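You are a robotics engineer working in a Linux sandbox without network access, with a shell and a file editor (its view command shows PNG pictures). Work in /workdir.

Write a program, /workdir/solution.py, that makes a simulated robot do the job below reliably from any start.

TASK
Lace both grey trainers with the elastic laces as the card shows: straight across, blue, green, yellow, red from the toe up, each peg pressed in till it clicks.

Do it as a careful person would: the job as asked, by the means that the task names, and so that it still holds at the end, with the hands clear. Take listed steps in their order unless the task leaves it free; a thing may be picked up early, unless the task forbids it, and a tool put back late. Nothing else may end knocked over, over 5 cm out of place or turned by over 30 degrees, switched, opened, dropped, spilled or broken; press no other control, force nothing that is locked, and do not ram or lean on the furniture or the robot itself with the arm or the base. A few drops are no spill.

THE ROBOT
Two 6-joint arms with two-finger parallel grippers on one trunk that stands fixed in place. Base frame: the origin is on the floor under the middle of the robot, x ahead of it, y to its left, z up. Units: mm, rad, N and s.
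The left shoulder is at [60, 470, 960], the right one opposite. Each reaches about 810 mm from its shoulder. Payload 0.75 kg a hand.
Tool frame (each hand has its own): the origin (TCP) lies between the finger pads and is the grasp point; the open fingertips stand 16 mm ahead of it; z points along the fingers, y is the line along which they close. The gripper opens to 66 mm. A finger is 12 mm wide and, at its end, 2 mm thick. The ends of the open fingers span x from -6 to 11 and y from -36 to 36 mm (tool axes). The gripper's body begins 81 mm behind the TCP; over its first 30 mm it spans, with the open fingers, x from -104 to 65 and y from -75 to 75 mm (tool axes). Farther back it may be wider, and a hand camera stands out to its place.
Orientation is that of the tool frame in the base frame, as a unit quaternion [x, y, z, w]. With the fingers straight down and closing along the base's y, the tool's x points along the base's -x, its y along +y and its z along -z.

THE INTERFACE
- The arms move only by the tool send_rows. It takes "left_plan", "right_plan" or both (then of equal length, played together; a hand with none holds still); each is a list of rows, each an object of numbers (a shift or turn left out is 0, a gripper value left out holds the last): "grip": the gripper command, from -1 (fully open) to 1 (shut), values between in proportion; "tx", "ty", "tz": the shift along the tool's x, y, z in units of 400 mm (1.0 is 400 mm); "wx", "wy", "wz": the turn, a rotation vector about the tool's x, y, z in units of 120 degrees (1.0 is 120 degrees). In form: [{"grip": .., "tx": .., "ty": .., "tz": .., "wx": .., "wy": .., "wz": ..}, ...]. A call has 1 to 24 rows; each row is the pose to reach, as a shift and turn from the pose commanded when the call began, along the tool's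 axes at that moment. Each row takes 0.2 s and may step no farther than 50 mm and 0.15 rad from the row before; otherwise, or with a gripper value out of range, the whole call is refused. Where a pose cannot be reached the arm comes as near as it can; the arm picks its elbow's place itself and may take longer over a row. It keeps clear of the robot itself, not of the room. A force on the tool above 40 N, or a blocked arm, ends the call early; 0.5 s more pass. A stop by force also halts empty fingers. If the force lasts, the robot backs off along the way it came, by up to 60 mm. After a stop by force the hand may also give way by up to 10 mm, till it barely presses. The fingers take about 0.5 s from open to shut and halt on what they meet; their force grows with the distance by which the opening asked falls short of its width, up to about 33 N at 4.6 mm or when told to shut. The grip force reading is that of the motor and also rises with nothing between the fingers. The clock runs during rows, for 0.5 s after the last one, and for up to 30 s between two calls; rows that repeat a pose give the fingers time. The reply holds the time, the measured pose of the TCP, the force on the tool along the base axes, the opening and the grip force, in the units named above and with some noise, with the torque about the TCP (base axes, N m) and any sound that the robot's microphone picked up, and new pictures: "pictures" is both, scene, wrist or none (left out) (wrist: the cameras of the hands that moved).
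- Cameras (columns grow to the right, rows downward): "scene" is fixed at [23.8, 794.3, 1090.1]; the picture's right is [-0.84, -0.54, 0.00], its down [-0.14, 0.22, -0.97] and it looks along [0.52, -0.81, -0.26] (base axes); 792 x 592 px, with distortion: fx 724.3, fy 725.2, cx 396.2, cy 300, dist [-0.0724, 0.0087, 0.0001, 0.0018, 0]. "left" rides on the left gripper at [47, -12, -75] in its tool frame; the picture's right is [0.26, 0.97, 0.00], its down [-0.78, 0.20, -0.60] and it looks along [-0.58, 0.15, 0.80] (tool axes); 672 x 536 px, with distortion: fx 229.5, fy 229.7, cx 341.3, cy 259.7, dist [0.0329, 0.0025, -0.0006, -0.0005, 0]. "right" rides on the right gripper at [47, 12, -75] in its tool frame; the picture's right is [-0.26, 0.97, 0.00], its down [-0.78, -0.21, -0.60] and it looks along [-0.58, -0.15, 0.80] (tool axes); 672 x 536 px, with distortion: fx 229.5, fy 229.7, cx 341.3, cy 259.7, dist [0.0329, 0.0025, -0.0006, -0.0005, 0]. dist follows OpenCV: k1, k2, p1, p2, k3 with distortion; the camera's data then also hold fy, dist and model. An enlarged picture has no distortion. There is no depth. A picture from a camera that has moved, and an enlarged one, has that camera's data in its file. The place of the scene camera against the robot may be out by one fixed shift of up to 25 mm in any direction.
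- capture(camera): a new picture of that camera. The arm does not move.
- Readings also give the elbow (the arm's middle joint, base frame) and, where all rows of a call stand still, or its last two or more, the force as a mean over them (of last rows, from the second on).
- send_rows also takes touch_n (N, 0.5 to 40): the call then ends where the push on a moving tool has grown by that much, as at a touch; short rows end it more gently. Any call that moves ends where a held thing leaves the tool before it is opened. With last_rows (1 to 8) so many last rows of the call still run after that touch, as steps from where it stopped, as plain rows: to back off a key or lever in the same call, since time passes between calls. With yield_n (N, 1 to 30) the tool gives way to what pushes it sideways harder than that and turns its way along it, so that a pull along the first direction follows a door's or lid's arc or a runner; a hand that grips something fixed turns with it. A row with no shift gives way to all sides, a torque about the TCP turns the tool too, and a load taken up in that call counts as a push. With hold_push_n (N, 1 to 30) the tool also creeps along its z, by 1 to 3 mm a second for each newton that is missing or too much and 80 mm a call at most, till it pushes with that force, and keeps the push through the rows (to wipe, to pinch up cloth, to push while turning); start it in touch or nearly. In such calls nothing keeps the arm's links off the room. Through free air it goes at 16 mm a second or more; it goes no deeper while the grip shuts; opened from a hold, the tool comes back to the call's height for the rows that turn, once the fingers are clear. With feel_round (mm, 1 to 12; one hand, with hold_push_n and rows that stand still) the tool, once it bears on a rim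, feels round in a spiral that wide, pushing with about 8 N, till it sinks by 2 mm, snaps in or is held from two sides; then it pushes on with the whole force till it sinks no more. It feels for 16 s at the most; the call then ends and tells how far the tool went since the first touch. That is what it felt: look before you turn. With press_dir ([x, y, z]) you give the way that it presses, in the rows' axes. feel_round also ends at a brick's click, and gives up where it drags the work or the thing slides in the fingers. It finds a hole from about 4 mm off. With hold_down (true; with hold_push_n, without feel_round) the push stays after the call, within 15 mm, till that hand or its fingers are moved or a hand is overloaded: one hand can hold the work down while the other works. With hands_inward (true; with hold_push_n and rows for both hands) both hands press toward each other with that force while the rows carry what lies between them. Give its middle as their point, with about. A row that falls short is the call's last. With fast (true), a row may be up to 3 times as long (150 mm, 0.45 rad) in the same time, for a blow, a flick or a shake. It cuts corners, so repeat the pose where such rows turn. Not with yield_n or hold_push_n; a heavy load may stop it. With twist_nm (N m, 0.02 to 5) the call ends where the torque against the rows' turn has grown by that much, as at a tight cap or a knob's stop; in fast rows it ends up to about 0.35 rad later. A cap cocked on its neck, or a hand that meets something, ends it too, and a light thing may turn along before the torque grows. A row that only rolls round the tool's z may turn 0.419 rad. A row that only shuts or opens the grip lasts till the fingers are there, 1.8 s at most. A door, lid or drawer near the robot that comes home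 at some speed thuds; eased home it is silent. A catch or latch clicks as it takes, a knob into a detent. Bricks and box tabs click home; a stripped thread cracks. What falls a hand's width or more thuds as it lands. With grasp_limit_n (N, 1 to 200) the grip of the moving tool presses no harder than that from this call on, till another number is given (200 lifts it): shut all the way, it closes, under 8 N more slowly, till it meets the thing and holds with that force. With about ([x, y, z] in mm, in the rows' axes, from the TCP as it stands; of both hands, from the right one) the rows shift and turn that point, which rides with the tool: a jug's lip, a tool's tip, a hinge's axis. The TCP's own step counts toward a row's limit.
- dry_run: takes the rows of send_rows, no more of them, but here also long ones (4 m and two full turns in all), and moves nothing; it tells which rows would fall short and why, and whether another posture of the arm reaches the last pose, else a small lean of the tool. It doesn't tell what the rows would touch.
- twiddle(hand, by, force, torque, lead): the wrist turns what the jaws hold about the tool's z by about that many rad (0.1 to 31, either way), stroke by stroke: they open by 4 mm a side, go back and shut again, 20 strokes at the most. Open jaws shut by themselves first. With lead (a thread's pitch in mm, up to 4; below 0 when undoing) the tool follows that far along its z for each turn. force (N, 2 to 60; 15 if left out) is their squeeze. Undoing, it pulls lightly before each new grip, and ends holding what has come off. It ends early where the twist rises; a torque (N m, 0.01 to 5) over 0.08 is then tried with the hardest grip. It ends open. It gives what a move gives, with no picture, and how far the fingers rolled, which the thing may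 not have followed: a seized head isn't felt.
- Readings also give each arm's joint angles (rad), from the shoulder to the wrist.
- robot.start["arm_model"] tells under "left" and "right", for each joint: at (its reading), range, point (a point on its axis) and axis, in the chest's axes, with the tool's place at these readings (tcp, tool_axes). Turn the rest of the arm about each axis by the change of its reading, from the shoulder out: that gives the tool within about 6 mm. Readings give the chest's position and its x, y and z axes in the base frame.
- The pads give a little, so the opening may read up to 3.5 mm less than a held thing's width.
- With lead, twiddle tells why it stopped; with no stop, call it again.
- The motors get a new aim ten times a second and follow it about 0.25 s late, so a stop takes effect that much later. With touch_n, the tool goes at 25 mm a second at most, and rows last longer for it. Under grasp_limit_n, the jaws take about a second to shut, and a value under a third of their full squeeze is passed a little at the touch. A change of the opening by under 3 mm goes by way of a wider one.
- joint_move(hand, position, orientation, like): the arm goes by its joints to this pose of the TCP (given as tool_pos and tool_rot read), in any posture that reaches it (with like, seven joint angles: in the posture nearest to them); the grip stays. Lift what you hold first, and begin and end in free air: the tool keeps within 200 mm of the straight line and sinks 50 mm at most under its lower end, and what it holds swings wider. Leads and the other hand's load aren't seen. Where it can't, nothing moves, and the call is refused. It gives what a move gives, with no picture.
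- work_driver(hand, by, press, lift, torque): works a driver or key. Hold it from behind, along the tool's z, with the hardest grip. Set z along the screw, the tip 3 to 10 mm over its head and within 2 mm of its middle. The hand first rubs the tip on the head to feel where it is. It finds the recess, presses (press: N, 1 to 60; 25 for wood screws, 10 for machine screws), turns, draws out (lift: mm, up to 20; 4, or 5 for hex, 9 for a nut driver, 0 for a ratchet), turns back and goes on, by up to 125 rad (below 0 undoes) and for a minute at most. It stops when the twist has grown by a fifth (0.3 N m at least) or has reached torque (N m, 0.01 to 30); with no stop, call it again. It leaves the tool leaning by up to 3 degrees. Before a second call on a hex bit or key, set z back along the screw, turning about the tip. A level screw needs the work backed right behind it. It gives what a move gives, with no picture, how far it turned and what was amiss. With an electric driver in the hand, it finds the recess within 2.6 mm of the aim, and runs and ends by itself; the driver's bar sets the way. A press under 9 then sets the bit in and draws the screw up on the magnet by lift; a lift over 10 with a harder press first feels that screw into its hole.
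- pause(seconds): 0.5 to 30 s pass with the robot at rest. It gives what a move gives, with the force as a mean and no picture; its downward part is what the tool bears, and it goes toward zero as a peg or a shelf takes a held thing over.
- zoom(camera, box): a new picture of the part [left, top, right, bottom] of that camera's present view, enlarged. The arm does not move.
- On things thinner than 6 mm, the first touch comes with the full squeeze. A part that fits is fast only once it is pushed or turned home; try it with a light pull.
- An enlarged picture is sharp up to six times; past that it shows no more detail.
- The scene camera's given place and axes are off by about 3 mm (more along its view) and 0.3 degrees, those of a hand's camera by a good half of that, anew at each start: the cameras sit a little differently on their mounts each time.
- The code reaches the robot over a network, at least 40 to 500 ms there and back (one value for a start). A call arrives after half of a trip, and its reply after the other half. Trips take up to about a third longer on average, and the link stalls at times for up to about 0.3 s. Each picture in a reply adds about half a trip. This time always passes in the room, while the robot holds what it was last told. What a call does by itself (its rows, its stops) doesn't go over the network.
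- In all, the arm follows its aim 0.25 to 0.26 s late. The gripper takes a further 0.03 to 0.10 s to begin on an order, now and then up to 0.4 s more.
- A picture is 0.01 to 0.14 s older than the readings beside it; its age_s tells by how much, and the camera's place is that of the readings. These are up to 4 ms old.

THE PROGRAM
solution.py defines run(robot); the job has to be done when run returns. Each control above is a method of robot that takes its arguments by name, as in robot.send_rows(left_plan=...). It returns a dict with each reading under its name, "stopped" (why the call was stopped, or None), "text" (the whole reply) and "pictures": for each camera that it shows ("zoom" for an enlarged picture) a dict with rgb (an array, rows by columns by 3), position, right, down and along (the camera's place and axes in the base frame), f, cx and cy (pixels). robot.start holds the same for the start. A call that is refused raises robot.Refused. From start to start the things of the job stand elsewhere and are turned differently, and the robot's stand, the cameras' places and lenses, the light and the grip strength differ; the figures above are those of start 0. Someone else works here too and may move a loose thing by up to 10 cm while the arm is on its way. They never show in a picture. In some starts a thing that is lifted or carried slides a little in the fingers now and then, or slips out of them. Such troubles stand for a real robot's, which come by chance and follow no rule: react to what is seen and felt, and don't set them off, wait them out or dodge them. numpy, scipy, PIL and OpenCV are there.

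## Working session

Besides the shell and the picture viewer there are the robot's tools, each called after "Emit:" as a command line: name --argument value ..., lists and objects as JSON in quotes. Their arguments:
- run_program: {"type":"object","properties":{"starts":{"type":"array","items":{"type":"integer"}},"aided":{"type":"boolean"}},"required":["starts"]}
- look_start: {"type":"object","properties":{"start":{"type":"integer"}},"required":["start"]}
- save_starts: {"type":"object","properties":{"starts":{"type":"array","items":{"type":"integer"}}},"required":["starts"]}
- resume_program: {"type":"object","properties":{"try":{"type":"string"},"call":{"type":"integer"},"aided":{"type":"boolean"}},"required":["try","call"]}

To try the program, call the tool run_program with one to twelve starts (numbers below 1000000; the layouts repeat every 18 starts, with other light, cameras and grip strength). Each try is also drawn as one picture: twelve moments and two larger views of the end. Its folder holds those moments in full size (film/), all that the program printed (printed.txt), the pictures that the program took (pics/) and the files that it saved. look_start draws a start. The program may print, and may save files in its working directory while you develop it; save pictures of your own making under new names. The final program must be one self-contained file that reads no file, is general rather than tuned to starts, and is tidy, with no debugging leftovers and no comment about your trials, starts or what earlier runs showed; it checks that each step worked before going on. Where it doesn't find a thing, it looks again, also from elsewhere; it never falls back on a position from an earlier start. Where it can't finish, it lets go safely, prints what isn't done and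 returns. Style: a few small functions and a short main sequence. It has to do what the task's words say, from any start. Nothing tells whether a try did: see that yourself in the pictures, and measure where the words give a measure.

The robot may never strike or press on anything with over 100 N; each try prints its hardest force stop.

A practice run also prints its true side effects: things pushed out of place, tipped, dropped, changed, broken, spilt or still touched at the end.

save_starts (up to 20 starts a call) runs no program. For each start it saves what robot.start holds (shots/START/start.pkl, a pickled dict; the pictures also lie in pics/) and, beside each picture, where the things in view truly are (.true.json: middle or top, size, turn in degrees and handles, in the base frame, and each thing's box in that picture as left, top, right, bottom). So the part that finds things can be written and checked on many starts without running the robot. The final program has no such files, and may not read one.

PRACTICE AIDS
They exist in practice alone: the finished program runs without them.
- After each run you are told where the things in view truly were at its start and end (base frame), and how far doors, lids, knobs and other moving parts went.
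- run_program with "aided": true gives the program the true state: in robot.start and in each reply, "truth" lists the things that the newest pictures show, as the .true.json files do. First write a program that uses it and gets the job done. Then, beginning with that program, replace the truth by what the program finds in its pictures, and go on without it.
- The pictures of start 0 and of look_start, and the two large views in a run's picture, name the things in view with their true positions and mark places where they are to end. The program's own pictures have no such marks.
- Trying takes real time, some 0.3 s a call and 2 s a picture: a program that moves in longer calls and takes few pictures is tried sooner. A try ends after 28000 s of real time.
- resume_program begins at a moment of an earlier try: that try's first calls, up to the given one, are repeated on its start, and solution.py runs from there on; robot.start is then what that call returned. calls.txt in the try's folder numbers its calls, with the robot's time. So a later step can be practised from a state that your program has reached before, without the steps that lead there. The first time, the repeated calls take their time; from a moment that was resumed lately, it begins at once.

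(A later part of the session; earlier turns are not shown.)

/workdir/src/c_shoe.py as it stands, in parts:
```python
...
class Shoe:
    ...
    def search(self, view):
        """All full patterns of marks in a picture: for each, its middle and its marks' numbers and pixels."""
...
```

```bash
cd /workdir; cat src/e_plan.py src/f_act.py src/g_main.py exp_common.py exp.py
```

```text
LIFT = 12.0


def strain(arm, p, R):
    """A cost for poses near or past the limits of the reach."""
    room = arm.room(arm.joints(p, R))
    return np.where(room < 0, 1000, 8 * np.maximum(0.15 - room, 0) + 3 * arm.near_stand(p, R))


def pose_cost(bench, p, R, width=OPENING):
    cost = strain(bench.arm, p, R)
    cost[cost < 100] += 1.5 * bench.crowding(p[cost < 100], R[cost < 100], width)
    return cost


def gripping(peg, roll, slant, flip):
    """Tool poses that pinch a peg's head: roll round its axis from the cord, slant from its axis, and the camera's side."""
    axes = peg.axes() @ about(UP, roll) @ about(Y_AXIS, slant)
    R = axes @ about(UP, np.pi * flip)
    return peg.centre + 2.2 * R[..., 2] - 0.8 * peg.axis * np.asarray(slant < 1.7)[..., None] - R @ TIP, R


def grips(bench, peg, tried):
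    """The usable grips on a peg: their poses, the peg's poses in the hand, and their costs."""
    roll, slant, flip = grid(np.radians(np.arange(-180, 180, 10)), np.radians(np.arange(5, 180, 10)), [0, 1])
    p, R = gripping(peg, roll, slant, flip)
    cost = np.interp(np.degrees(np.abs(roll)), [0, 50, 90, 110, 140, 160, 180], [0, 0, 1.2, 6, 6, 0.5, 0.3])
    cost = cost + pose_cost(bench, p, R) + strain(bench.arm, p - 25 * R[..., 2], R)
    for centre, before in tried:
        cost += 3 * (norm(centre - peg.centre) < 8) * np.maximum(1 - norm(turn_of(before.T @ R)), 0)
    pushed = np.where(np.abs(roll) < 2, np.clip(roll, -1.05, 1.05) - roll, 0)
    cords = apply(about(peg.axis, -pushed), peg.cord)
    held = Peg(peg.centre, peg.axis, cords).seen_from(p, R)
    keep = np.argsort(cost)[:min((cost < 12).sum(), 200)]
    return p[keep], R[keep], held[keep], cost[keep]


def carrying(held, goal):
    """The tool pose that brings a held peg to a goal."""
    R = goal.axes() @ inverse(held.axes())
    return goal.centre - apply(R, held.centre), R


def best_of(bench, held, goals, costs, width):
    """For each held peg, the cheapest of some goals: the costs and the goals' numbers."""
    p, R = carrying(held[:, None], goals)
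    costs = np.broadcast_to(costs, p.shape[:2]) + strain(bench.arm, p + 25 * UP, R)
    total = np.full(costs.shape, 1000.0)
    total[costs < 50] = costs[costs < 50] + pose_cost(bench, p[costs < 50], R[costs < 50], width)
    return total.min(1), total.argmin(1)


def seatings(bench, held, k):
    """For each held peg, the cost of pressing it into an eyelet, and the pose in which that is best done."""
    seat = bench.shoe.seat(k)
    spin, tilt = grid(np.radians(np.arange(-60, 61, 10)), [0, 1, 2, 3, 4])
    tilts = 0.1 * np.array([[0, 0, 0], [1, 0, 0], [-1, 0, 0], [0, 1, 0], [0, -1, 0]])[tilt] @ seat.axes().T
    R = turn(tilts) @ about(seat.axis, spin)
    goals = Peg(seat.centre + HEAD * (seat.axis - R @ seat.axis), R @ seat.axis, R @ seat.cord)
    slant, viewed = np.degrees([angle(held.axis, UP), angle(held.axis, held.centre - bench.arm.eye[0])])
    awkward = (1.5 * (held.axis[:, 0] > 0.3) + np.interp(slant, [60, 75, 85, 95, 115, 125], [0, 0.6, 2, 6, 14, 100])
               + np.interp(viewed, [10, 20, 28, 72, 85, 100, 112], [4, 1, 0, 0, 2, 2, 0]))
    cost, best = best_of(bench, held, goals, awkward[:, None] + (spin / 0.5) ** 2 + 2.5 * (tilt > 0), 15)
    return cost, goals[best]


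def table_lies(bench, colour):
    """Poses in which a peg may be laid down beside the shoe so that it is easy to grip for lacing, and their costs."""
    x, y, bearing, hand = grid([-150, -110, -45, -10, 25, 100], [120, 150, 180, 210, 250], np.radians(np.arange(0, 360, 30)), [-1, 1])
    axis, cord = leaning(np.pi / 2, bearing), leaning(np.pi / 2, bearing + hand * np.pi / 2)
    middle = bench.beside_shoe(x, y)
    reach = middle[:, None] + np.array([-42, 0, 42, 0, 0])[:, None] * cord[:, None] + np.array([0, 0, 0, -20, 20])[:, None] * axis[:, None]
    on = bench.on_board(reach, -4).all(1)
    lies = Peg(middle - 30 * cord + (HEAD + 1.5 + BOARD[2] * on[:, None]) * UP, axis, cord)
    others = np.vstack([bench.shoe.p] + [X for other, X in bench.loose.items() if other != colour])
    cost = 20 * (~on & bench.on_board(reach, 8).any(1)) + np.maximum(30 - cKDTree(others[:, :2]).query(reach[..., :2])[0].min(1), 0) / 2
    wanted = hand == -bench.arm.sign
    taken = Peg(lies.centre + 60 * cord * ~wanted[:, None], axis, np.where(wanted[:, None], cord, -cord))
    p, R = gripping(taken, np.pi / 2 * bench.arm.sign, np.radians(50), 0)
    cost = cost + 1.0 * ~wanted + 2 * pose_cost(bench, p, R) + 2 * strain(bench.arm, p - 50 * R[..., 2], R) + norm(middle - bench.beside_shoe(-20, 150)) / 200
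    keep = np.argsort(cost)[:60]
    return lies[keep], cost[keep]


def flap_lies(bench, k):
    """Poses in which a peg may be laid down on the shoe next to its eyelet, best with the pin toward the heel, and their costs."""
    seat = bench.shoe.seat(k)
    pitch, spin, roll = grid(np.radians(np.arange(10, 121, 15)), [-0.6, -0.3, 0, 0.3, 0.6], [-0.8, -0.4, 0, 0.4, 0.8])
    R = about(UP, spin) @ about(bench.shoe.R[:, 1], pitch) @ about(seat.axis, roll)
    centre = seat.centre + np.outer(np.interp(pitch, [0, 1.0, 1.6], [10, 4, 2.5]), UP) + 2 * seat.cord
    return Peg(centre, R @ seat.axis, R @ seat.cord), (np.abs(pitch - 1.1) + np.abs(spin) + 0.6 * np.abs(roll)) * 3


def layings(bench, held, colour, k):
    """For each held peg, the cost of laying it down for a better grip, and the pose in which that is best done."""
    goals, costs = flap_lies(bench, k) if bench.shoe.clicked[k ^ 1] else table_lies(bench, colour)
    cost, best = best_of(bench, held, goals, costs, OPENING)
    return cost, goals[best]


def choose(bench, colour, pegs, k, tried):
    """Which peg to take and by which pose, and whether it can go straight to its eyelet."""
    arm, plans = bench.arm, []
    options = [(peg, *grips(bench, peg, tried)) for peg in pegs]
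    for direct, handicap in ((True, 0), (False, 5)):
        for peg, p, R, held, cost in options:
            if not len(cost):
                continue
            further, goals = seatings(bench, held, k) if direct else layings(bench, held, colour, k)
            for i in np.argsort(cost + further)[:40]:
                there, axes = carrying(held[i], goals[i])
                if not bench.shoe.clicked[k ^ 1] or arm.smooth(arm.line((p[i] + LIFT * UP, R[i]), (there + LIFT * UP, axes), 5)):
                    plans.append((cost[i] + further[i] + handicap, peg, (p[i], R[i]), held[i], direct))
                    say('  plan', direct, cost[i].round(1), further[i].round(1), describe_grip(bench, peg, R[i]), level=2)  #dbg
                    break
        if plans and min(plan[0] for plan in plans) < 5:
            break
    if not plans or min(plan[0] for plan in plans) > 40:
        raise Failed('no grip on the lace can be reached')
    return min(plans, key=lambda plan: plan[0])[1:]


ATTEMPTS = 12


def pick(bench, colour, peg, p, R, held):
    """Pinch a peg's head, after a last look at it, and lift it a little."""
    arm = bench.arm
    back = max(b for b in (25, 32, 40) if b == 25 or arm.room(arm.joints(p - b * R[:, 2], R)) > 0)
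    arm.open_to(OPENING)
    bench.travel(arm.joints(p - back * R[:, 2], R))
    seen, area = track_peg(arm.zoom(peg.centre, 22), colour, peg)
    say('  track', seen.centre - peg.centre, round(area), level=2)  #dbg
    if area > 45 or norm(seen.centre - peg.centre) > 6:
        raise Failed('the lace has moved')
    p = p + seen.centre - peg.centre
    arm.go(p - 12 * R[:, 2], R, 10, 1.0, R[:, 2])
    arm.go(p, R, 3, 1.5)
    miss = arm.miss(p, R) @ R
    arm.open_to(0)
    say('  at', miss, arm.count, 'width', arm.width, level=2)  #dbg
    if not 8.5 < arm.width < 13:
        raise Failed('the grip missed the peg')
    bench.held, bench.taken_at = Peg(held.centre - miss * [1, 0, 1], held.axis, held.cord), (p, R)
    arm.go(p + LIFT * UP, R, 5)


def check_hold(bench, colour):
    """See how the peg sits in the hand; gives the picture."""
    arm, held = bench.arm, bench.held
    view = arm.zoom(arm.p + arm.R @ (held.centre + [4, 0, 8]), 36)
    bench.held, area = held_peg(view, colour, held)
    say('  held', bench.held.centre, 'was', held.centre[::2], np.degrees([np.arctan2(-h.axis[0], h.axis[2]) for h in (bench.held, held)] + [angle(bench.held.cord, held.cord)]).round(), round(area), arm.width, versus(arm, colour, bench.held.moved(arm.p, arm.R)), level=2)  #dbg
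    KEEP[-1]['held'] = bench.held.centre, bench.held.axis, bench.held.cord  #dbg
    if arm.width < 8.5 or area > 40:
        bench.held = held
        raise Failed('the peg has slipped')
    return view


def trail(goal, colour):
    """The way to a goal on which a lace's hanging end is set down first, where its cord is to point: shifts from the goal."""
    way = np.array([[0.76, 1.0], [0.61, 0.58], [0.4, 0.25], [0.16, 0.05], [0, 0]]) * LACES[colour][0]
    return way @ [unit(goal.cord * [1, 1, 0]), UP]


def hover(bench, goal, shift):
    """The posture that holds the peg so far from a goal, or as near to that as the reach allows."""
    p, R = carrying(bench.held, goal)
    return bench.arm.raised(bench.arm.joints(p + shift - 0.1 * UP, R), p[2] + shift[2])


def seating(bench, k):
    cost, goals = seatings(bench, bench.held[None], k)
    if cost[0] > 20:
        raise Failed('the peg sits too badly in the hand')
    return goals[0]


def bring_first(bench, colour, k):
    """Carry a lace to its first eyelet, so that its other peg comes to lie by the second."""
    way = trail(bench.shoe.seat(k), colour) + 15 * UP
    bench.travel(hover(bench, seating(bench, k), way[0] + 8 * UP))
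    check_hold(bench, colour)
    if bench.shoe.follow([bench.arm.zoom(bench.shoe.p, 60)]) < 2:
        bench.find_shoe()
        bench.travel(hover(bench, seating(bench, k), way[0] + 8 * UP))
    goal = seating(bench, k)
    bench.loose[colour] = bench.shoe.eyelets()[[k, k ^ 1]]
    for shift in way[1:]:
        bench.arm.swing(hover(bench, goal, shift), False)


def bring_second(bench, goal):
    """Carry a lace's second peg to just above a goal, straight and slowly so that the cord stays slack."""
    p, R = carrying(bench.held, goal)
    bench.arm.go(p + LIFT * UP, R, 6)


def press(bench, goal, aside):
    """Lower the held peg's pin into an eyelet and push, keeping it on its line; gives whether it clicked."""
    arm, clicks, up = bench.arm, bench.arm.clicks, -goal.axis
    p, R = carrying(bench.held, goal)
    p, trim = p + aside * across(R[:, 0] + R[:, 2] * np.sign(R[:, 0] @ up), up), np.zeros(3)
    arm.go(p + 11 * up, R, 3, 0.6, up)
    trace = [bench.held.moved(arm.p, arm.R).seen_from(goal.centre, goal.axes()).centre.round(1).tolist(), arm.count]  #dbg
    for depth in (-6, -2, 2, 6, 10, 15, 20):
        arm.follow(arm.joints(p + trim - (depth - np.array([[2], [0]])) * up, R))
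        miss = arm.miss(p, R)
        drift = miss - up * (miss @ up)
        trace.append(bench.held.moved(arm.p, arm.R).seen_from(goal.centre, goal.axes()).centre.round(1).tolist())  #dbg
        if arm.clicks > clicks or norm(drift) > 4 or miss @ up < -4:
            break
        trim -= 0.6 * drift
    say('  press', aside, str(trace).replace(',', ''), np.array(arm.reply[arm.side + '_contact_force']) @ up // 1, arm.clicks > clicks)  #dbg
    arm.follow([arm.q])
    if arm.clicks == clicks:
        arm.go(p + LIFT * up, R, 4)
    return arm.clicks > clicks


def press_in(bench, colour, k):
    """Bring the held peg home in an eyelet."""
    if bench.shoe.clicked[k ^ 1]:
        bring_second(bench, seating(bench, k))
    else:
        bring_first(bench, colour, k)
    for aside in (0, 0, np.random.choice([-1.5, 1.5])):
        bench.shoe.follow([check_hold(bench, colour)])
        goal = seating(bench, k)
        say('  seat', k, np.degrees([angle(goal.cord, bench.shoe.seat(k).cord), angle(goal.axis, bench.shoe.seat(k).axis)]).round(), level=2)  #dbg
        if press(bench, goal, aside):
            bench.shoe.clicked[k], bench.held = True, None
            return
    raise Failed('the peg did not click')


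def lay_down(bench, colour, k):
    """Put the held peg down where it can be gripped better, or else where it was taken from."""
    cost, goals = layings(bench, bench.held[None], colour, k)
    goal = goals[0] if cost[0] < 30 else bench.held.moved(bench.taken_at[0] + 3 * UP, bench.taken_at[1])
    say(' lay', cost.round(1), describe(bench, goal))  #dbg
    if bench.shoe.clicked[k ^ 1]:
        bring_second(bench, goal)
    else:
        way = trail(goal, colour) + 8 * UP
        bench.travel(hover(bench, goal, way[0] + 8 * UP))
        bench.loose[colour] = np.linspace(goal.centre, goal.centre + 60 * goal.cord, 8)
        for shift in way[1:]:
            bench.arm.swing(hover(bench, goal, shift), False)
    bench.arm.go(*carrying(bench.held, goal), 3)


def let_go(bench, colour, k):
    """Lay down what is still held, open the fingers and draw back."""
    arm = bench.arm
    with suppress(Failed):
        if bench.held is not None and arm.width > 8:
            lay_down(bench, colour, k)
        elif bench.held is not None:
            bench.loose[colour] = np.array([[*arm.p[:2], TABLE + 6 + min(arm.p[2] - TABLE - bench.above(arm.p), 80)]])
    bench.held = None
    if arm.width < OPENING + 2:
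        arm.open_to(OPENING - 2)
        with suppress(Failed):
            arm.swing(arm.raised(arm.q, arm.p[2] + 30), False)


def note_home(shoe, colour, pegs):
    """Bring up to date which pegs of a lace are home; gives those that aren't."""
    free = list(pegs)
    for k in 2 * COLOURS.index(colour) + np.arange(2):
        seat = shoe.seat(k)
        peg = min(pegs, key=lambda peg: norm(peg.centre - seat.centre))
        off = norm(peg.centre - seat.centre)
        if off < 6: say('  seated', k, shoe.clicked[k], peg.seen_from(seat.centre, seat.axes()).centre, np.degrees(angle(peg.axis, seat.axis)).round(), level=2)  #dbg
        if off < (3.5 if shoe.clicked[k] else 1.5 * (abs(peg.axis @ seat.axis) > 0.97)):
            shoe.clicked[k] = True
            free.remove(peg)
        elif len(pegs) == 2:
            shoe.clicked[k] = False
    return free


def lace(bench, colour, attempts):
    """Bring both pegs of a lace home in their eyelets, the inner one first; gives whether they are seen there."""
    shoe, tried, outer = bench.shoe, [], 2 * COLOURS.index(colour)
    for _ in range(attempts):
        k = outer
        try:
            free = note_home(shoe, colour, bench.find_lace(colour))
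            if shoe.clicked[outer:outer + 2].all():
                return True
            k = outer + (not shoe.clicked[outer + 1])
            peg, (p, R), held, direct = choose(bench, colour, free, k, tried)
            say(' take', k, direct, describe_grip(bench, peg, R))  #dbg
            tried.append((peg.centre, R))
            pick(bench, colour, peg, p, R, held)
            if direct:
                press_in(bench, colour, k)
            else:
                check_hold(bench, colour)
        except Failed as trouble:
            say(' FAILED', trouble)  #dbg
        let_go(bench, colour, k)
    return False


def retry(step, times=3):
    for _ in range(times - 1):
        with suppress(Failed):
            return step()
    return step()


def withdraw(bench):
    """Take an arm out of the other one's way."""
    bench.focus = bench.shoe.p
    retry(lambda: bench.travel(parked(bench.arm)))


def prepare(robot):
    """Find the shoes, and for each arm calibrate it on its shoe and look over its side of the table."""
    arms = [Arm(robot, side) for side in ('left', 'right')]
    for arm in arms:
        retry(lambda: arm.swing(parked(arm)))
    shoes = retry(lambda: find_shoes(arms))
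    benches = [Bench(arm, shoe, shoes) for arm, shoe in zip(arms, shoes)]
    for bench in benches:
        retry(bench.get_ready)
        OUT[bench.arm.side] = dict(offsets=bench.arm.offsets, mount=bench.arm.mount, p=bench.shoe.p, R=bench.shoe.R, eye=bench.arm.eye)  #dbg
        withdraw(bench)
    return benches


def run(robot):
    undone = {(side, colour) for side in ('left', 'right') for colour in COLOURS}
    try:
        benches = prepare(robot)
        for colour in COLOURS:
            for bench in benches:
                if lace(bench, colour, ATTEMPTS):
                    undone.discard((bench.arm.side, colour))
                say('LACE', bench.arm.side, colour, int((bench.arm.side, colour) not in undone))  #dbg
                withdraw(bench)
    except Failed as trouble:
        print('Stopped:', trouble)
    for side, colour in sorted(undone):
        print('Not done: the %s lace of the %s shoe' % (colour, side))

import pickle, time, sys, traceback
np.set_printoptions(suppress=True, linewidth=200, precision=1)
KEEP, LOG, LINES, CLOCK, LEVEL = [], [], [], [0.0], [1]
def say(*a, level=1):
    line = '%.0f #%d ' % (CLOCK[0], len(KEEP)) + ' '.join(str(x) for x in a)
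    LINES.append(line)
    if level <= LEVEL[0]: print(line)
def stop_text(reply):
    keys = tuple(k + ':' for k in reply)
    return [l[:150] for l in reply['text'].split('\n') if not l.startswith(keys) or l.startswith('stopped')]
def describe(bench, peg):
    q = peg.seen_from(bench.shoe.p, bench.shoe.R); s = [1, bench.arm.sign, 1]
    return '(%.0f %.0f %.0f|%.1f %.1f %.1f|%.1f %.1f %.1f)' % (*(q.centre * s), *(q.axis * s), *(q.cord * s))
def describe_grip(bench, peg, R):
    z = peg.axes().T @ R[:, 2]
    return 'roll %.0f slant %.0f flip %d lean %.0f' % (np.degrees(np.arctan2(z[1], z[0])), np.degrees(np.arccos(z[2])), R[:, 0] @ peg.axis > 0, np.degrees(angle(-R[:, 2], UP)))
def keeping(f):
    def g(self, *a, **k):
        v = f(self, *a, **k)
        fr = sys._getframe(1); names = []
        while fr and len(names) < 3: names.append(fr.f_code.co_name); fr = fr.f_back
        KEEP.append(dict(by=names, side=self.side, p=v.p, R=v.R, tool=v.tool, q=v.q, armq=self.q, width=self.width, args=a, time=self.reply['time_s']))
        return v
    return g
Arm.zoom = keeping(Arm.zoom)
def noting(f):
    def g(self, reply):
        CLOCK[0] = max(CLOCK[0], reply['time_s']); return f(self, reply)
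    return g
Arm.note = noting(Arm.note)
def dump(**more):
    pickle.dump(dict(views=KEEP, moves=LOG, **more), open('log.pkl', 'wb')); open('log.txt', 'w').write('\n'.join(LINES) + '\n')
def revive(robot, run, side):
    n = run.split('start')[1]; d = pickle.load(open(f'/workdir/runs/{run}/log.pkl', 'rb')); o = d['out'][side]
    robot.start.setdefault('arm_model', pickle.load(open(f'/workdir/shots/{int(n)}/start.pkl', 'rb'))['arm_model'])
    A = Arm(robot, side); A.offsets, A.mount = o['offsets'], o['mount']; A.note(A.reply)
    shoe = Shoe(A.sign, o['p'], o['R']); other = Shoe(-A.sign, o['p'] - [0, 170 * A.sign, 0], o['R'])
    A.grip = 1.0 if A.width < 13 else 1 - A.width / 33
    return Bench(A, shoe, [shoe, other][::A.sign]), d
TRUTH = [None]
def versus(arm, colour, peg):
    t = [t for t in TRUTH[0] or [] if t['name'] == colour + ' lace peg' and norm(t['centre'] - peg.centre) < 12]
    if not t: return ''
    t = t[0]; return 'true %s tilt %d/%d' % (np.array(t['centre']) - peg.centre - 4 * peg.axis, t.get('tilt', 0), np.degrees(angle(-peg.axis, UP)))
class Watch:
    def __init__(s, robot): s.robot = robot
    def __getattr__(s, k): return getattr(s.robot, k)
    def zoom(s, **k):
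        r = s.robot.zoom(**k); TRUTH[0] = r.get('truth'); return r

OUT = {}
main = run
def run(robot):
    t0 = time.process_time(); LEVEL[0] = 0
    try: main(Watch(robot))
    except Exception: say(traceback.format_exc()[-700:], level=0)
    finally: dump(out=OUT); print('cpu', round(time.process_time() - t0))
```

```bash
cd /workdir; python t30.py 025 | head -120; cat t30.py
```

```text
l 0 9/12 | l 1 9/11 | l 2 10/11 | l 3 9/11 | l 4 6/12 | l 5 9/10 | l 6 7/9 | l 7 10/11 | 
r 0 9/11 | r 1 5/13 | r 2 7/11 | r 3 5/12 | r 4 6/13 | r 5 8/9 | r 6 6/10 | r 7 8/9 | 
1 #40 l 0 [10. 0.] g -40 55 0 h 57. 3.3 13.4 20/19 m 13 z 11 8 6 5 3 2 1 1 xy [ 0.9 -0.9] [ 0.4 -0.8] 14.0
1 #46 l 0 [0. 0.] g -0 65 0 h 62. 3.9 14.4 19/18 m 13 z 10 7 5 xy [-2.9 -2.6] [-3.2 -2.8] 1.0
6 #58 l 0 [20. 0.] g 30 55 0 h 66. 4.6 13.9 22/22 m 135 z 9 8 6 5 4 3 1 1 xy [-0.1  0.1] [ 0.5 -0.3] 13.0
0 #40 l 1 [10. 0.] g 90 75 0 h 72. 1.7 12.7 19/19 m  z 10 8 8 8 8 8 8 7 xy [0.9 1. ] [1.5 2.5] 16.0
6 #41 l 1 [20. 0.] g 80 55 0 h 56. 1.6 14.9 20/19 m  z 10 7 7 6 5 4 3 3 xy [0.1 0.5] [1.7 2.4] 13.0
0 #110 l 2 [0. 6.] g -50 65 0 h 83. 3.1 13.5 28/26 m 013 z 10 7 7 5 5 4 4 4 xy [1.1 0.9] [ 0.6 -0.5] 19.0
0 #105 l 3 [10. 0.] g 90 65 0 h 66. 2.1 13.3 15/14 m 01 z 12 10 9 9 9 9 9 9 xy [1.6 2. ] [1.8 1.8] 19.0
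3 #83 l 3 [0. 0.] g 90 55 0 h 61. -0.6 14. 16/15 m 01 z 10 9 9 8 8 7 6 xy [0.3 1. ] [2.  3.8] 17.0
0 #151 l 4 [0. 0.] g -40 55 0 h 59. 3.3 13. 19/19 m 023 z 11 9 8 8 8 8 8 8 xy [ 0.4 -0.7] [-0.7 -3.8] 17.0
0 #157 l 4 [10. 0.] g -50 65 0 h 65. 5.7 12.6 19/19 m 01235 z 11 8 8 8 7 7 7 7 xy [ 0.6 -1.6] [-0.2 -3. ] 17.0
0 #162 l 4 [0. 0.] g -30 45 1 h -46. 2.4 12.9 20/19 m 46 z 11 7 7 7 7 6 6 6 xy [-0.6 -1. ] [ 1.5 -1.6] 21.0
1 #116 l 4 [0. 0.] g -40 55 0 h 60. 2.9 14.1 20/20 m 023 z 12 8 8 7 7 7 7 xy [-0.6 -1.3] [-0.7 -3.9] 14.0
15 #106 l 4 [0. 0.] g -40 55 0 h 61. 4. 13.6 19/20 m 023 z 11 7 7 7 6 6 6 6 xy [ 0.2 -0.2] [ 1.6 -3.3] 18.0
16 #113 l 4 [0. 0.] g -40 55 0 h 61. 3.3 13. 20/19 m 0235 z 12 8 7 7 8 7 7 xy [-0.1 -0.8] [ 1.  -4.1] 16.0
6 #145 l 5 [20. 0.] g 80 55 0 h 52. 0.8 15. 19/18 m 123 z 10 9 7 6 4 3 2 2 xy [0.4 0.2] [2.6 2.7] 16.0
1 #155 l 6 [0. 0.] g -60 55 0 h 58. 3.2 13.4  m 2345 z 11 8 6 4 4 3 1 0 xy [ 0.1 -0.4] [ 2.  -2.9] 16.0
3 #180 l 6 [0. 0.] g -60 15 1 h -24. 5.9 14.8  m  z 10 7 6 5 4 xy [-0.2  0.1] [ 2.  -3.7] 14.0
1 #142 l 7 [10. 0.] g 80 75 0 h 74. 1.4 12.8  m 0 z 10 7 5 5 3 3 1 1 xy [-0.2  0.3] [-0.2 -0.2] 17.0
5 #86 r 0 [10. 0.] g 90 75 0 h 80. 2.4 14.5 24/23 m  z 12 7 7 6 6 6 6 6 xy [ 1.  -0.4] [0.6 1.1] 14.0
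6 #87 r 0 [10. 6.] g 90 85 0 h 90. 2.7 13.6  m 1 z 12 7 6 5 4 3 3 3 xy [-0.8  0.5] [-0.3 -0.5] 24.0
12 #50 r 1 [60. 6.] g -90 55 0 h 60. 2. 14.1 27/24 m  z 12 8 8 7 6 4 3 3 xy [ 2.7 -0.3] [ 1.6 -1.1] 12.0
12 #65 r 1 [60. 0.] g -90 55 0 h 52. 2.3 14.1 19/19 m  z 12 7 7 7 7 7 7 6 xy [ 3.1 -0.5] [ 3.9 -1.7] 13.0
15 #49 r 1 [0. 0.] g -90 65 0 h 65. 1. 13.4 18/19 m  z 11 7 6 4 2 2 1 -0 xy [-0.2  0.7] [ 1.5 -3.4] 15.0
16 #56 r 1 [0. 0.] g -90 65 0 h 56. 3.7 12. 16/17 m 0 z 11 7 7 6 7 6 6 6 xy [ 0.5 -1. ] [ 0.6 -2. ] 20.0
3 #56 r 1 [0. 0.] g -80 55 0 h 61. 3.7 15.4  m  z 10 6 5 5 5 5 5 xy [ 1.6 -1.8] [ 1.  -3.9] 12.0
3 #65 r 1 [10. 0.] g -90 55 0 h 62. 1.4 15.5  m  z 11 7 7 6 6 5 xy [ 1. -1.] [ 3.8 -4.4] 11.0
6 #82 r 1 [20. 0.] g -80 55 0 h 54. 2.6 14.6  m  z 11 6 5 4 2 2 2 1 xy [ 1.5 -0.5] [ 1.8 -2.6] 12.0
9 #49 r 1 [0. 6.] g -100 75 0 h 70. 3.9 14.1 19/17 m  z 11 8 7 7 7 7 6 xy [ 1.1 -1.3] [ 1.9 -3.6] 13.0
0 #137 r 2 [0. 0.] g 40 55 0 h 59. 2.2 13.  m 015 z 12 7 7 7 7 7 7 7 xy [-0.6  1.6] [0.3 2.9] 17.0
3 #109 r 2 [0. 0.] g 50 55 0 h 58. 2.4 13.9  m 013 z 11 6 6 6 6 4 4 3 xy [0.  0.5] [1.7 2.7] 15.0
3 #120 r 2 [0. 0.] g 50 55 0 h 57. 2.4 13.  m 0135 z 11 7 6 6 6 6 6 xy [ 0.6 -0.4] [2.4 3.5] 15.0
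9 #94 r 2 [0. 0.] g 90 55 0 h 27. 2.2 13.9 11/20 m 01 z 11 5 4 3 2 1 xy [-1.1 -1. ] [2.1 3.8] 11.0
0 #124 r 3 [20. 6.] g -90 55 0 h 59. 3.2 14.2  m 1 z 11 5 5 5 3 2 2 3 xy [ 1.  -0.6] [0.9 0.1] 20.0
10 #97 r 3 [10. 0.] g -90 75 0 h 73. -0.2 14. 15/16 m 01 z 10 7 7 7 7 7 7 6 xy [ 0.9 -0.3] [ 0.2 -1.7] 17.0
16 #87 r 3 [10. 0.] g -90 55 0 h 57. 1.9 13.7 17/15 m 01 z 12 8 8 8 8 8 8 7 xy [-0.8 -0.6] [-0.5 -1.7] 20.0
3 #104 r 3 [10. 0.] g -80 65 0 h 69. 1.6 14.4  m  z 10 7 7 6 6 6 5 4 xy [-0.9  0.2] [ 1.9 -2.7] 15.0
5 #113 r 3 [40. 0.] g -90 55 0 h 54. 1.6 12.9 12/13 m 1 z 10 7 6 6 6 5 4 3 xy [ 0.1 -0.8] [ 0.7 -0.6] 18.0
5 #122 r 3 [40. 0.] g -80 55 0 h 49. 1.9 14. 13/18 m 5 z 9 8 8 8 8 7 6 6 xy [ 0.9 -1.1] [ 1.8 -2. ] 17.0
6 #114 r 3 [20. 0.] g -90 55 0 h 56. 1.1 13.3  m 01 z 10 6 6 5 4 3 2 1 xy [ 0.1 -1.1] [ 1.3 -2.1] 16.0
0 #189 r 4 [0. 0.] g 60 65 0 h 62. 3.1 14.  m 01 z 12 8 8 7 8 8 7 7 xy [-0.1  1.2] [1.5 3.4] 14.0
3 #162 r 4 [10. 0.] g 50 55 0 h 63. 2. 14.4  m 013 z 10 7 7 7 7 7 6 xy [0.1 0.3] [0.3 4.5] 12.0
3 #168 r 4 [10. 0.] g 60 45 1 h -46. 3.8 15.3  m 6 z 11 6 6 4 3 3 1 xy [-0.1  0.1] [0.9 4. ] 13.0
5 #167 r 4 [20. 0.] g 60 55 0 h 55. 1.2 14.4  m 013 z 12 8 8 7 7 7 7 6 xy [ 2.1 -0.5] [3.6 2.6] 18.0
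6 #168 r 4 [20. 0.] g 50 55 0 h 51. 2.7 14.7  m 0235 z 11 7 7 6 6 3 2 1 xy [-1.7  0.7] [1.1 2.2] 12.0
6 #174 r 4 [0. 0.] g 30 55 0 h 65. 2. 13.3  m 0235 z 9 9 7 5 xy [-0.3  0. ] [-3.9  4.7] 4.0
6 #181 r 4 [0. 0.] g 50 65 0 h 69. 2.4 14.7  m 0135 z 11 7 6 6 6 6 5 3 xy [-1.5  1.6] [0.  3.5] 12.0
16 #129 r 5 [10. 0.] g -90 55 0 h 59. 2.2 13.2  m 0123 z 10 8 8 7 7 7 7 7 xy [-0.8 -0.7] [-1.2 -1.1] 21.0
0 #223 r 6 [0. 0.] g 50 55 0 h 60. 0.2 13.5  m 245 z 9 8 8 8 7 xy [ 0.7 -0.2] [3.3 3.3] 8.0
3 #194 r 6 [0. 0.] g 80 15 1 h -15. 5.3 17.7  m  z 10 8 7 7 7 xy [-0.3  1.7] [0.6 6.1] 11.0
6 #209 r 6 [10. 0.] g 60 55 0 h 59. 3. 14.8  m 2345 z 11 8 6 6 5 5 4 4 xy [-0.8  0.7] [0.8 4.1] 13.0
9 #176 r 6 [0. 0.] g 60 15 1 h -15. 3.4 14.8  m 6 z 11 8 6 4 3 2 xy [0.3 0.9] [1.6 4.5] 14.0
12 #228 r 7 [60. 6.] g -80 65 0 h 63. 0.7 14.5  m 13 z 9 8 8 6 6 4 1 1 xy [0.7 0. ] [-0.2  1.2] 9.0
import glob,re,sys,numpy as np
rows=[]
for f in sorted(glob.glob(f'runs/{sys.argv[1]}_start*/log.txt')):
    prev=None; L=open(f).read().split('\n'); n=f.split('start')[1].split('/')[0]
    for j,l in enumerate(L):
        w=l.split()
        if len(w)<3: continue
        if w[2]=='take': prev=None; grip=' '.join(w[6:11:2])
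        if w[2]=='held': m=re.search(r'held \[(.*?)\] was \[.*?\] \[(.*?)\]',l); held=m[2].split()[0]; c=m[1].split(); tl=re.search(r'tilt (\S+)',l)
        if w[2]=='shoe': marks=re.search(r'\[\[(.*?)\]\]',l)[1].replace(', ',''); sh=re.search(r'\]\] (\[.*?\])',l)[1]
        if w[2]=='seat': seat=' '.join(w[3:])
        if w[2]=='press':
            P=np.array([[float(x) for x in m.split()] for m in re.findall(r'\[(-?[\d.]+ -?[\d.]+ -?[\d.]+)\]',l)])
            side=next(x.split()[3][0] for x in L[j:] if ' LACE ' in x) if any(' LACE ' in x for x in L[j:]) else '?'
            rows.append(dict(ok=w[-1]=='True',first=prev is None,n=n,i=w[1],side=side,seat=seat,P=P,f=w[-2],grip=grip,held=held,marks=marks,sh=sh,c=c,tilt=tl[1] if tl else '')); prev=1
if __name__=='__main__':
    for side in 'lr':
        for k in range(8):
            R=[r for r in rows if r['first'] and r['side']==side and r['seat'][0]==str(k)]; print(side,k,'%d/%d'%(sum(r['ok'] for r in R),len(R)),end=' | ')
        print()
    for r in sorted([r for r in rows if not r['ok'] and r['first']],key=lambda r:(r['side'],r['seat'][0])):
        P=r['P']; print(r['n'],r['i'],r['side'],r['seat'],'g',r['grip'],'h',r['held'],r['c'][0],r['c'][2],r['tilt'],'m',r['marks'],'z',' '.join('%.0f'%-z for z in P[:,2]),'xy',P[1,:2],P[-1,:2],r['f'])
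```

```bash
cd /workdir; ls runs/025_start0/ ; ls runs/025_start0/pics | head -5; ls runs/025_start0/pics | wc -l; cat show2.py; cat dev.py; cat data.py; df -h . | tail -1
```

```text
calls.txt
film
film.png
log.pkl
log.txt
pics
printed.txt
solution.py
000_left.json
000_left.png
000_right.json
000_right.png
000_scene.json
472
from data import *
run,cols,w,r=sys.argv[1],int(sys.argv[2]),int(sys.argv[3]),float(sys.argv[4]); ims=[];lab=[]
for a in sys.argv[5:]:
    n,ks=a.split(':'); d,vs=run_views(f'runs/{run}_start{n}')
    for k in ks.split(','):
        for i in range(int(k.split('-')[0]),int(k.split('-')[-1])+1):
            kk,f=vs[i-1]; v=view_of(kk,f); im=(255*(v.rgb/255.)**.7).astype(np.uint8); c=kk['args'][0]
            if 'held' in kk: g=Peg(*kk['held']).moved(*v.tool); im=draw_peg(v,g,im); c=g.centre
            for g in kk.get('pegs',[]): im=draw_peg(v,Peg(*g),im)
            ims.append(crop(im,v,c,r) if r else im); lab.append(f'{n} #{i}')
mont(ims,'v/a.png',cols,w,int(w*.8),lab)
import pickle,sys,glob,json,os
exec(open('/workdir/src/a_core.py').read()); [exec(open(f).read(),globals()) for f in sorted(glob.glob('/workdir/src/*.py'))[1:]]
from mont import mont
np.set_printoptions(suppress=True,linewidth=200,precision=2)
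class Fake:
    def send_rows(s,**k): return s.start
    def __init__(s,n): s.start=pickle.load(open(f'/workdir/shots/{n}/start.pkl','rb'))
def draw_peg(view,peg,im=None,col=(255,0,255)):
    im=view.rgb.copy() if im is None else im
    F=frame(peg.axis,peg.cord); P=lambda X:(view.pixels(peg.centre+np.array(X)@F.T)*16).astype(np.int32)
    X=np.vstack([np.c_[r*CIRCLE,np.full(48,z)] for r,z in ((4.2,-6),(5.26,-5.56),(5.7,-4.5),(5.7,5.8))])
    cv2.polylines(im,[P(np.c_[4.2*CIRCLE,np.full(48,-6)])],True,col,1,cv2.LINE_AA,4)
    cv2.polylines(im,[cv2.convexHull(P(X))],True,col,1,cv2.LINE_AA,4)
    cv2.polylines(im,[P([[0,0,6],[0,0,14]])],False,(0,255,255),2,cv2.LINE_AA,4)
    cv2.polylines(im,[P([[6,0,0],[14,0,0]])],False,(255,255,255),1,cv2.LINE_AA,4)
    return im
def crop(im,view,c,r=22):
    u=view.pixels(c); h=int(r*view.f/((c-view.p)@view.R[:,2]))
    return cv2.getRectSubPix(im,(int(2.5*h),2*h),(float(u[0]),float(u[1])))
from PIL import Image
def load(f):
    d=json.load(open(f+'.json')); d['rgb']=np.array(Image.open(f+'.png').convert('RGB')); return d
_z,_n=Arm.zoom,Arm.note
exec(open('/workdir/exp_common.py').read()); Arm.zoom,Arm.note=_z,_n; np.set_printoptions(precision=2)
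def benches(n,d):
    shoes=[Shoe(s,d['out'][k]['p'],d['out'][k]['R']) for k,s in (('left',1),('right',-1))]; B={}
    for side,sh in zip(('left','right'),shoes):
        o=d['out'][side]; A=Arm(Fake(n),side); A.offsets,A.mount,A.eye=o['offsets'],o['mount'],o['eye']; B[side]=Bench(A,sh,shoes)
    return B
from dev import *
def run_views(run):
    d=pickle.load(open(f'{run}/log.pkl','rb'))
    files=[f[:-4] for f in sorted(glob.glob(f'{run}/pics/*.png'),key=lambda f:int(os.path.basename(f).split('_')[0])) if not os.path.basename(f).startswith('000')][2:]
    out=[]
    for k,f in zip(d['views'],files):
        out.append((k,f))
    return d,out
def view_of(k,f):
    v=View(load(f)); v.p,v.R,v.tool,v.q,v.width=k['p'],k['R'],k['tool'],k['q'],k['width']; return v
/dev/vda        252G  4.1G   78G   5% /
```

```bash
cd /workdir; grep -h "seated" runs/025_start*/log.txt | awk '{print $4,$5,$6,$7,$8,$9,$10}' | sort | head -150 | column -c 200
```

```text
bash: column: command not found
```

```bash
cd /workdir; cat > t40.py <<'E'
import glob,re,numpy as np,sys
from collections import defaultdict
D=defaultdict(list)
for f in sorted(glob.glob(f'runs/{sys.argv[1]}_start*/log.txt')):
    L=open(f).read().split('\n')
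    for j,l in enumerate(L):
        m=re.search(r'seated (\d) True \[(.*?)\] (\S+)',l)
        if m:
            side=next((x.split()[3][0] for x in L[j:] if ' LACE ' in x),'?')
            D[side,int(m[1])].append([*map(float,m[2].split()),float(m[3])])
np.set_printoptions(precision=2,suppress=True)
for k in sorted(D): a=np.array(D[k]); print(k,len(a),np.median(a,0),1.48*np.median(abs(a-np.median(a,0)),0))
E
python t40.py 025; python show2.py 025 4 440 24 0:151,157 1:116 15:106 16:113 0:189 3:162 5:167 0:137 3:109 16:87 10:97
```

```text
('l', 0) 10 [ 0.05  0.05 -0.25  5.  ] [0.22 0.15 0.52 1.48]
('l', 1) 31 [ 0.3  0.1 -0.1  3. ] [0.15 0.3  0.3  1.48]
('l', 2) 10 [ 0.   -0.25 -0.6   4.  ] [0.3  0.15 0.44 1.48]
('l', 3) 22 [ 0.35  0.2  -0.05  4.5 ] [0.37 0.22 0.37 2.22]
('l', 4) 9 [-0.1  0.  -0.4  5. ] [0.3  0.15 0.3  2.96]
('l', 5) 22 [0.1 0.3 0.2 3. ] [0.22 0.3  0.3  1.48]
('l', 6) 9 [ 0.2  0.1 -0.3  4. ] [0.15 0.3  0.74 1.48]
('l', 7) 28 [0.35 0.   0.4  4.  ] [0.37 0.15 0.3  1.48]
('r', 0) 10 [ 0.15  0.35 -0.3   4.5 ] [0.22 0.37 0.3  3.7 ]
('r', 1) 38 [ 0.3   0.05 -0.2   3.5 ] [0.3  0.22 0.44 3.7 ]
('r', 2) 8 [ 0.05  0.35 -0.4   3.5 ] [0.15 0.3  0.37 1.48]
('r', 3) 24 [ 0.4 -0.1 -0.6  4. ] [0.3  0.3  0.74 1.48]
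('r', 4) 7 [ 0.   0.5 -0.2  4. ] [0.3  0.3  0.74 1.48]
('r', 5) 33 [ 0.  -0.3 -0.2  6. ] [0.3  0.3  0.3  2.96]
('r', 6) 7 [ 0.4 -0.4 -0.5  4. ] [0.44 0.3  0.74 1.48]
('r', 7) 40 [ 0.3 -0.1 -0.1  6.5] [0.44 0.3  0.44 3.7 ]
```

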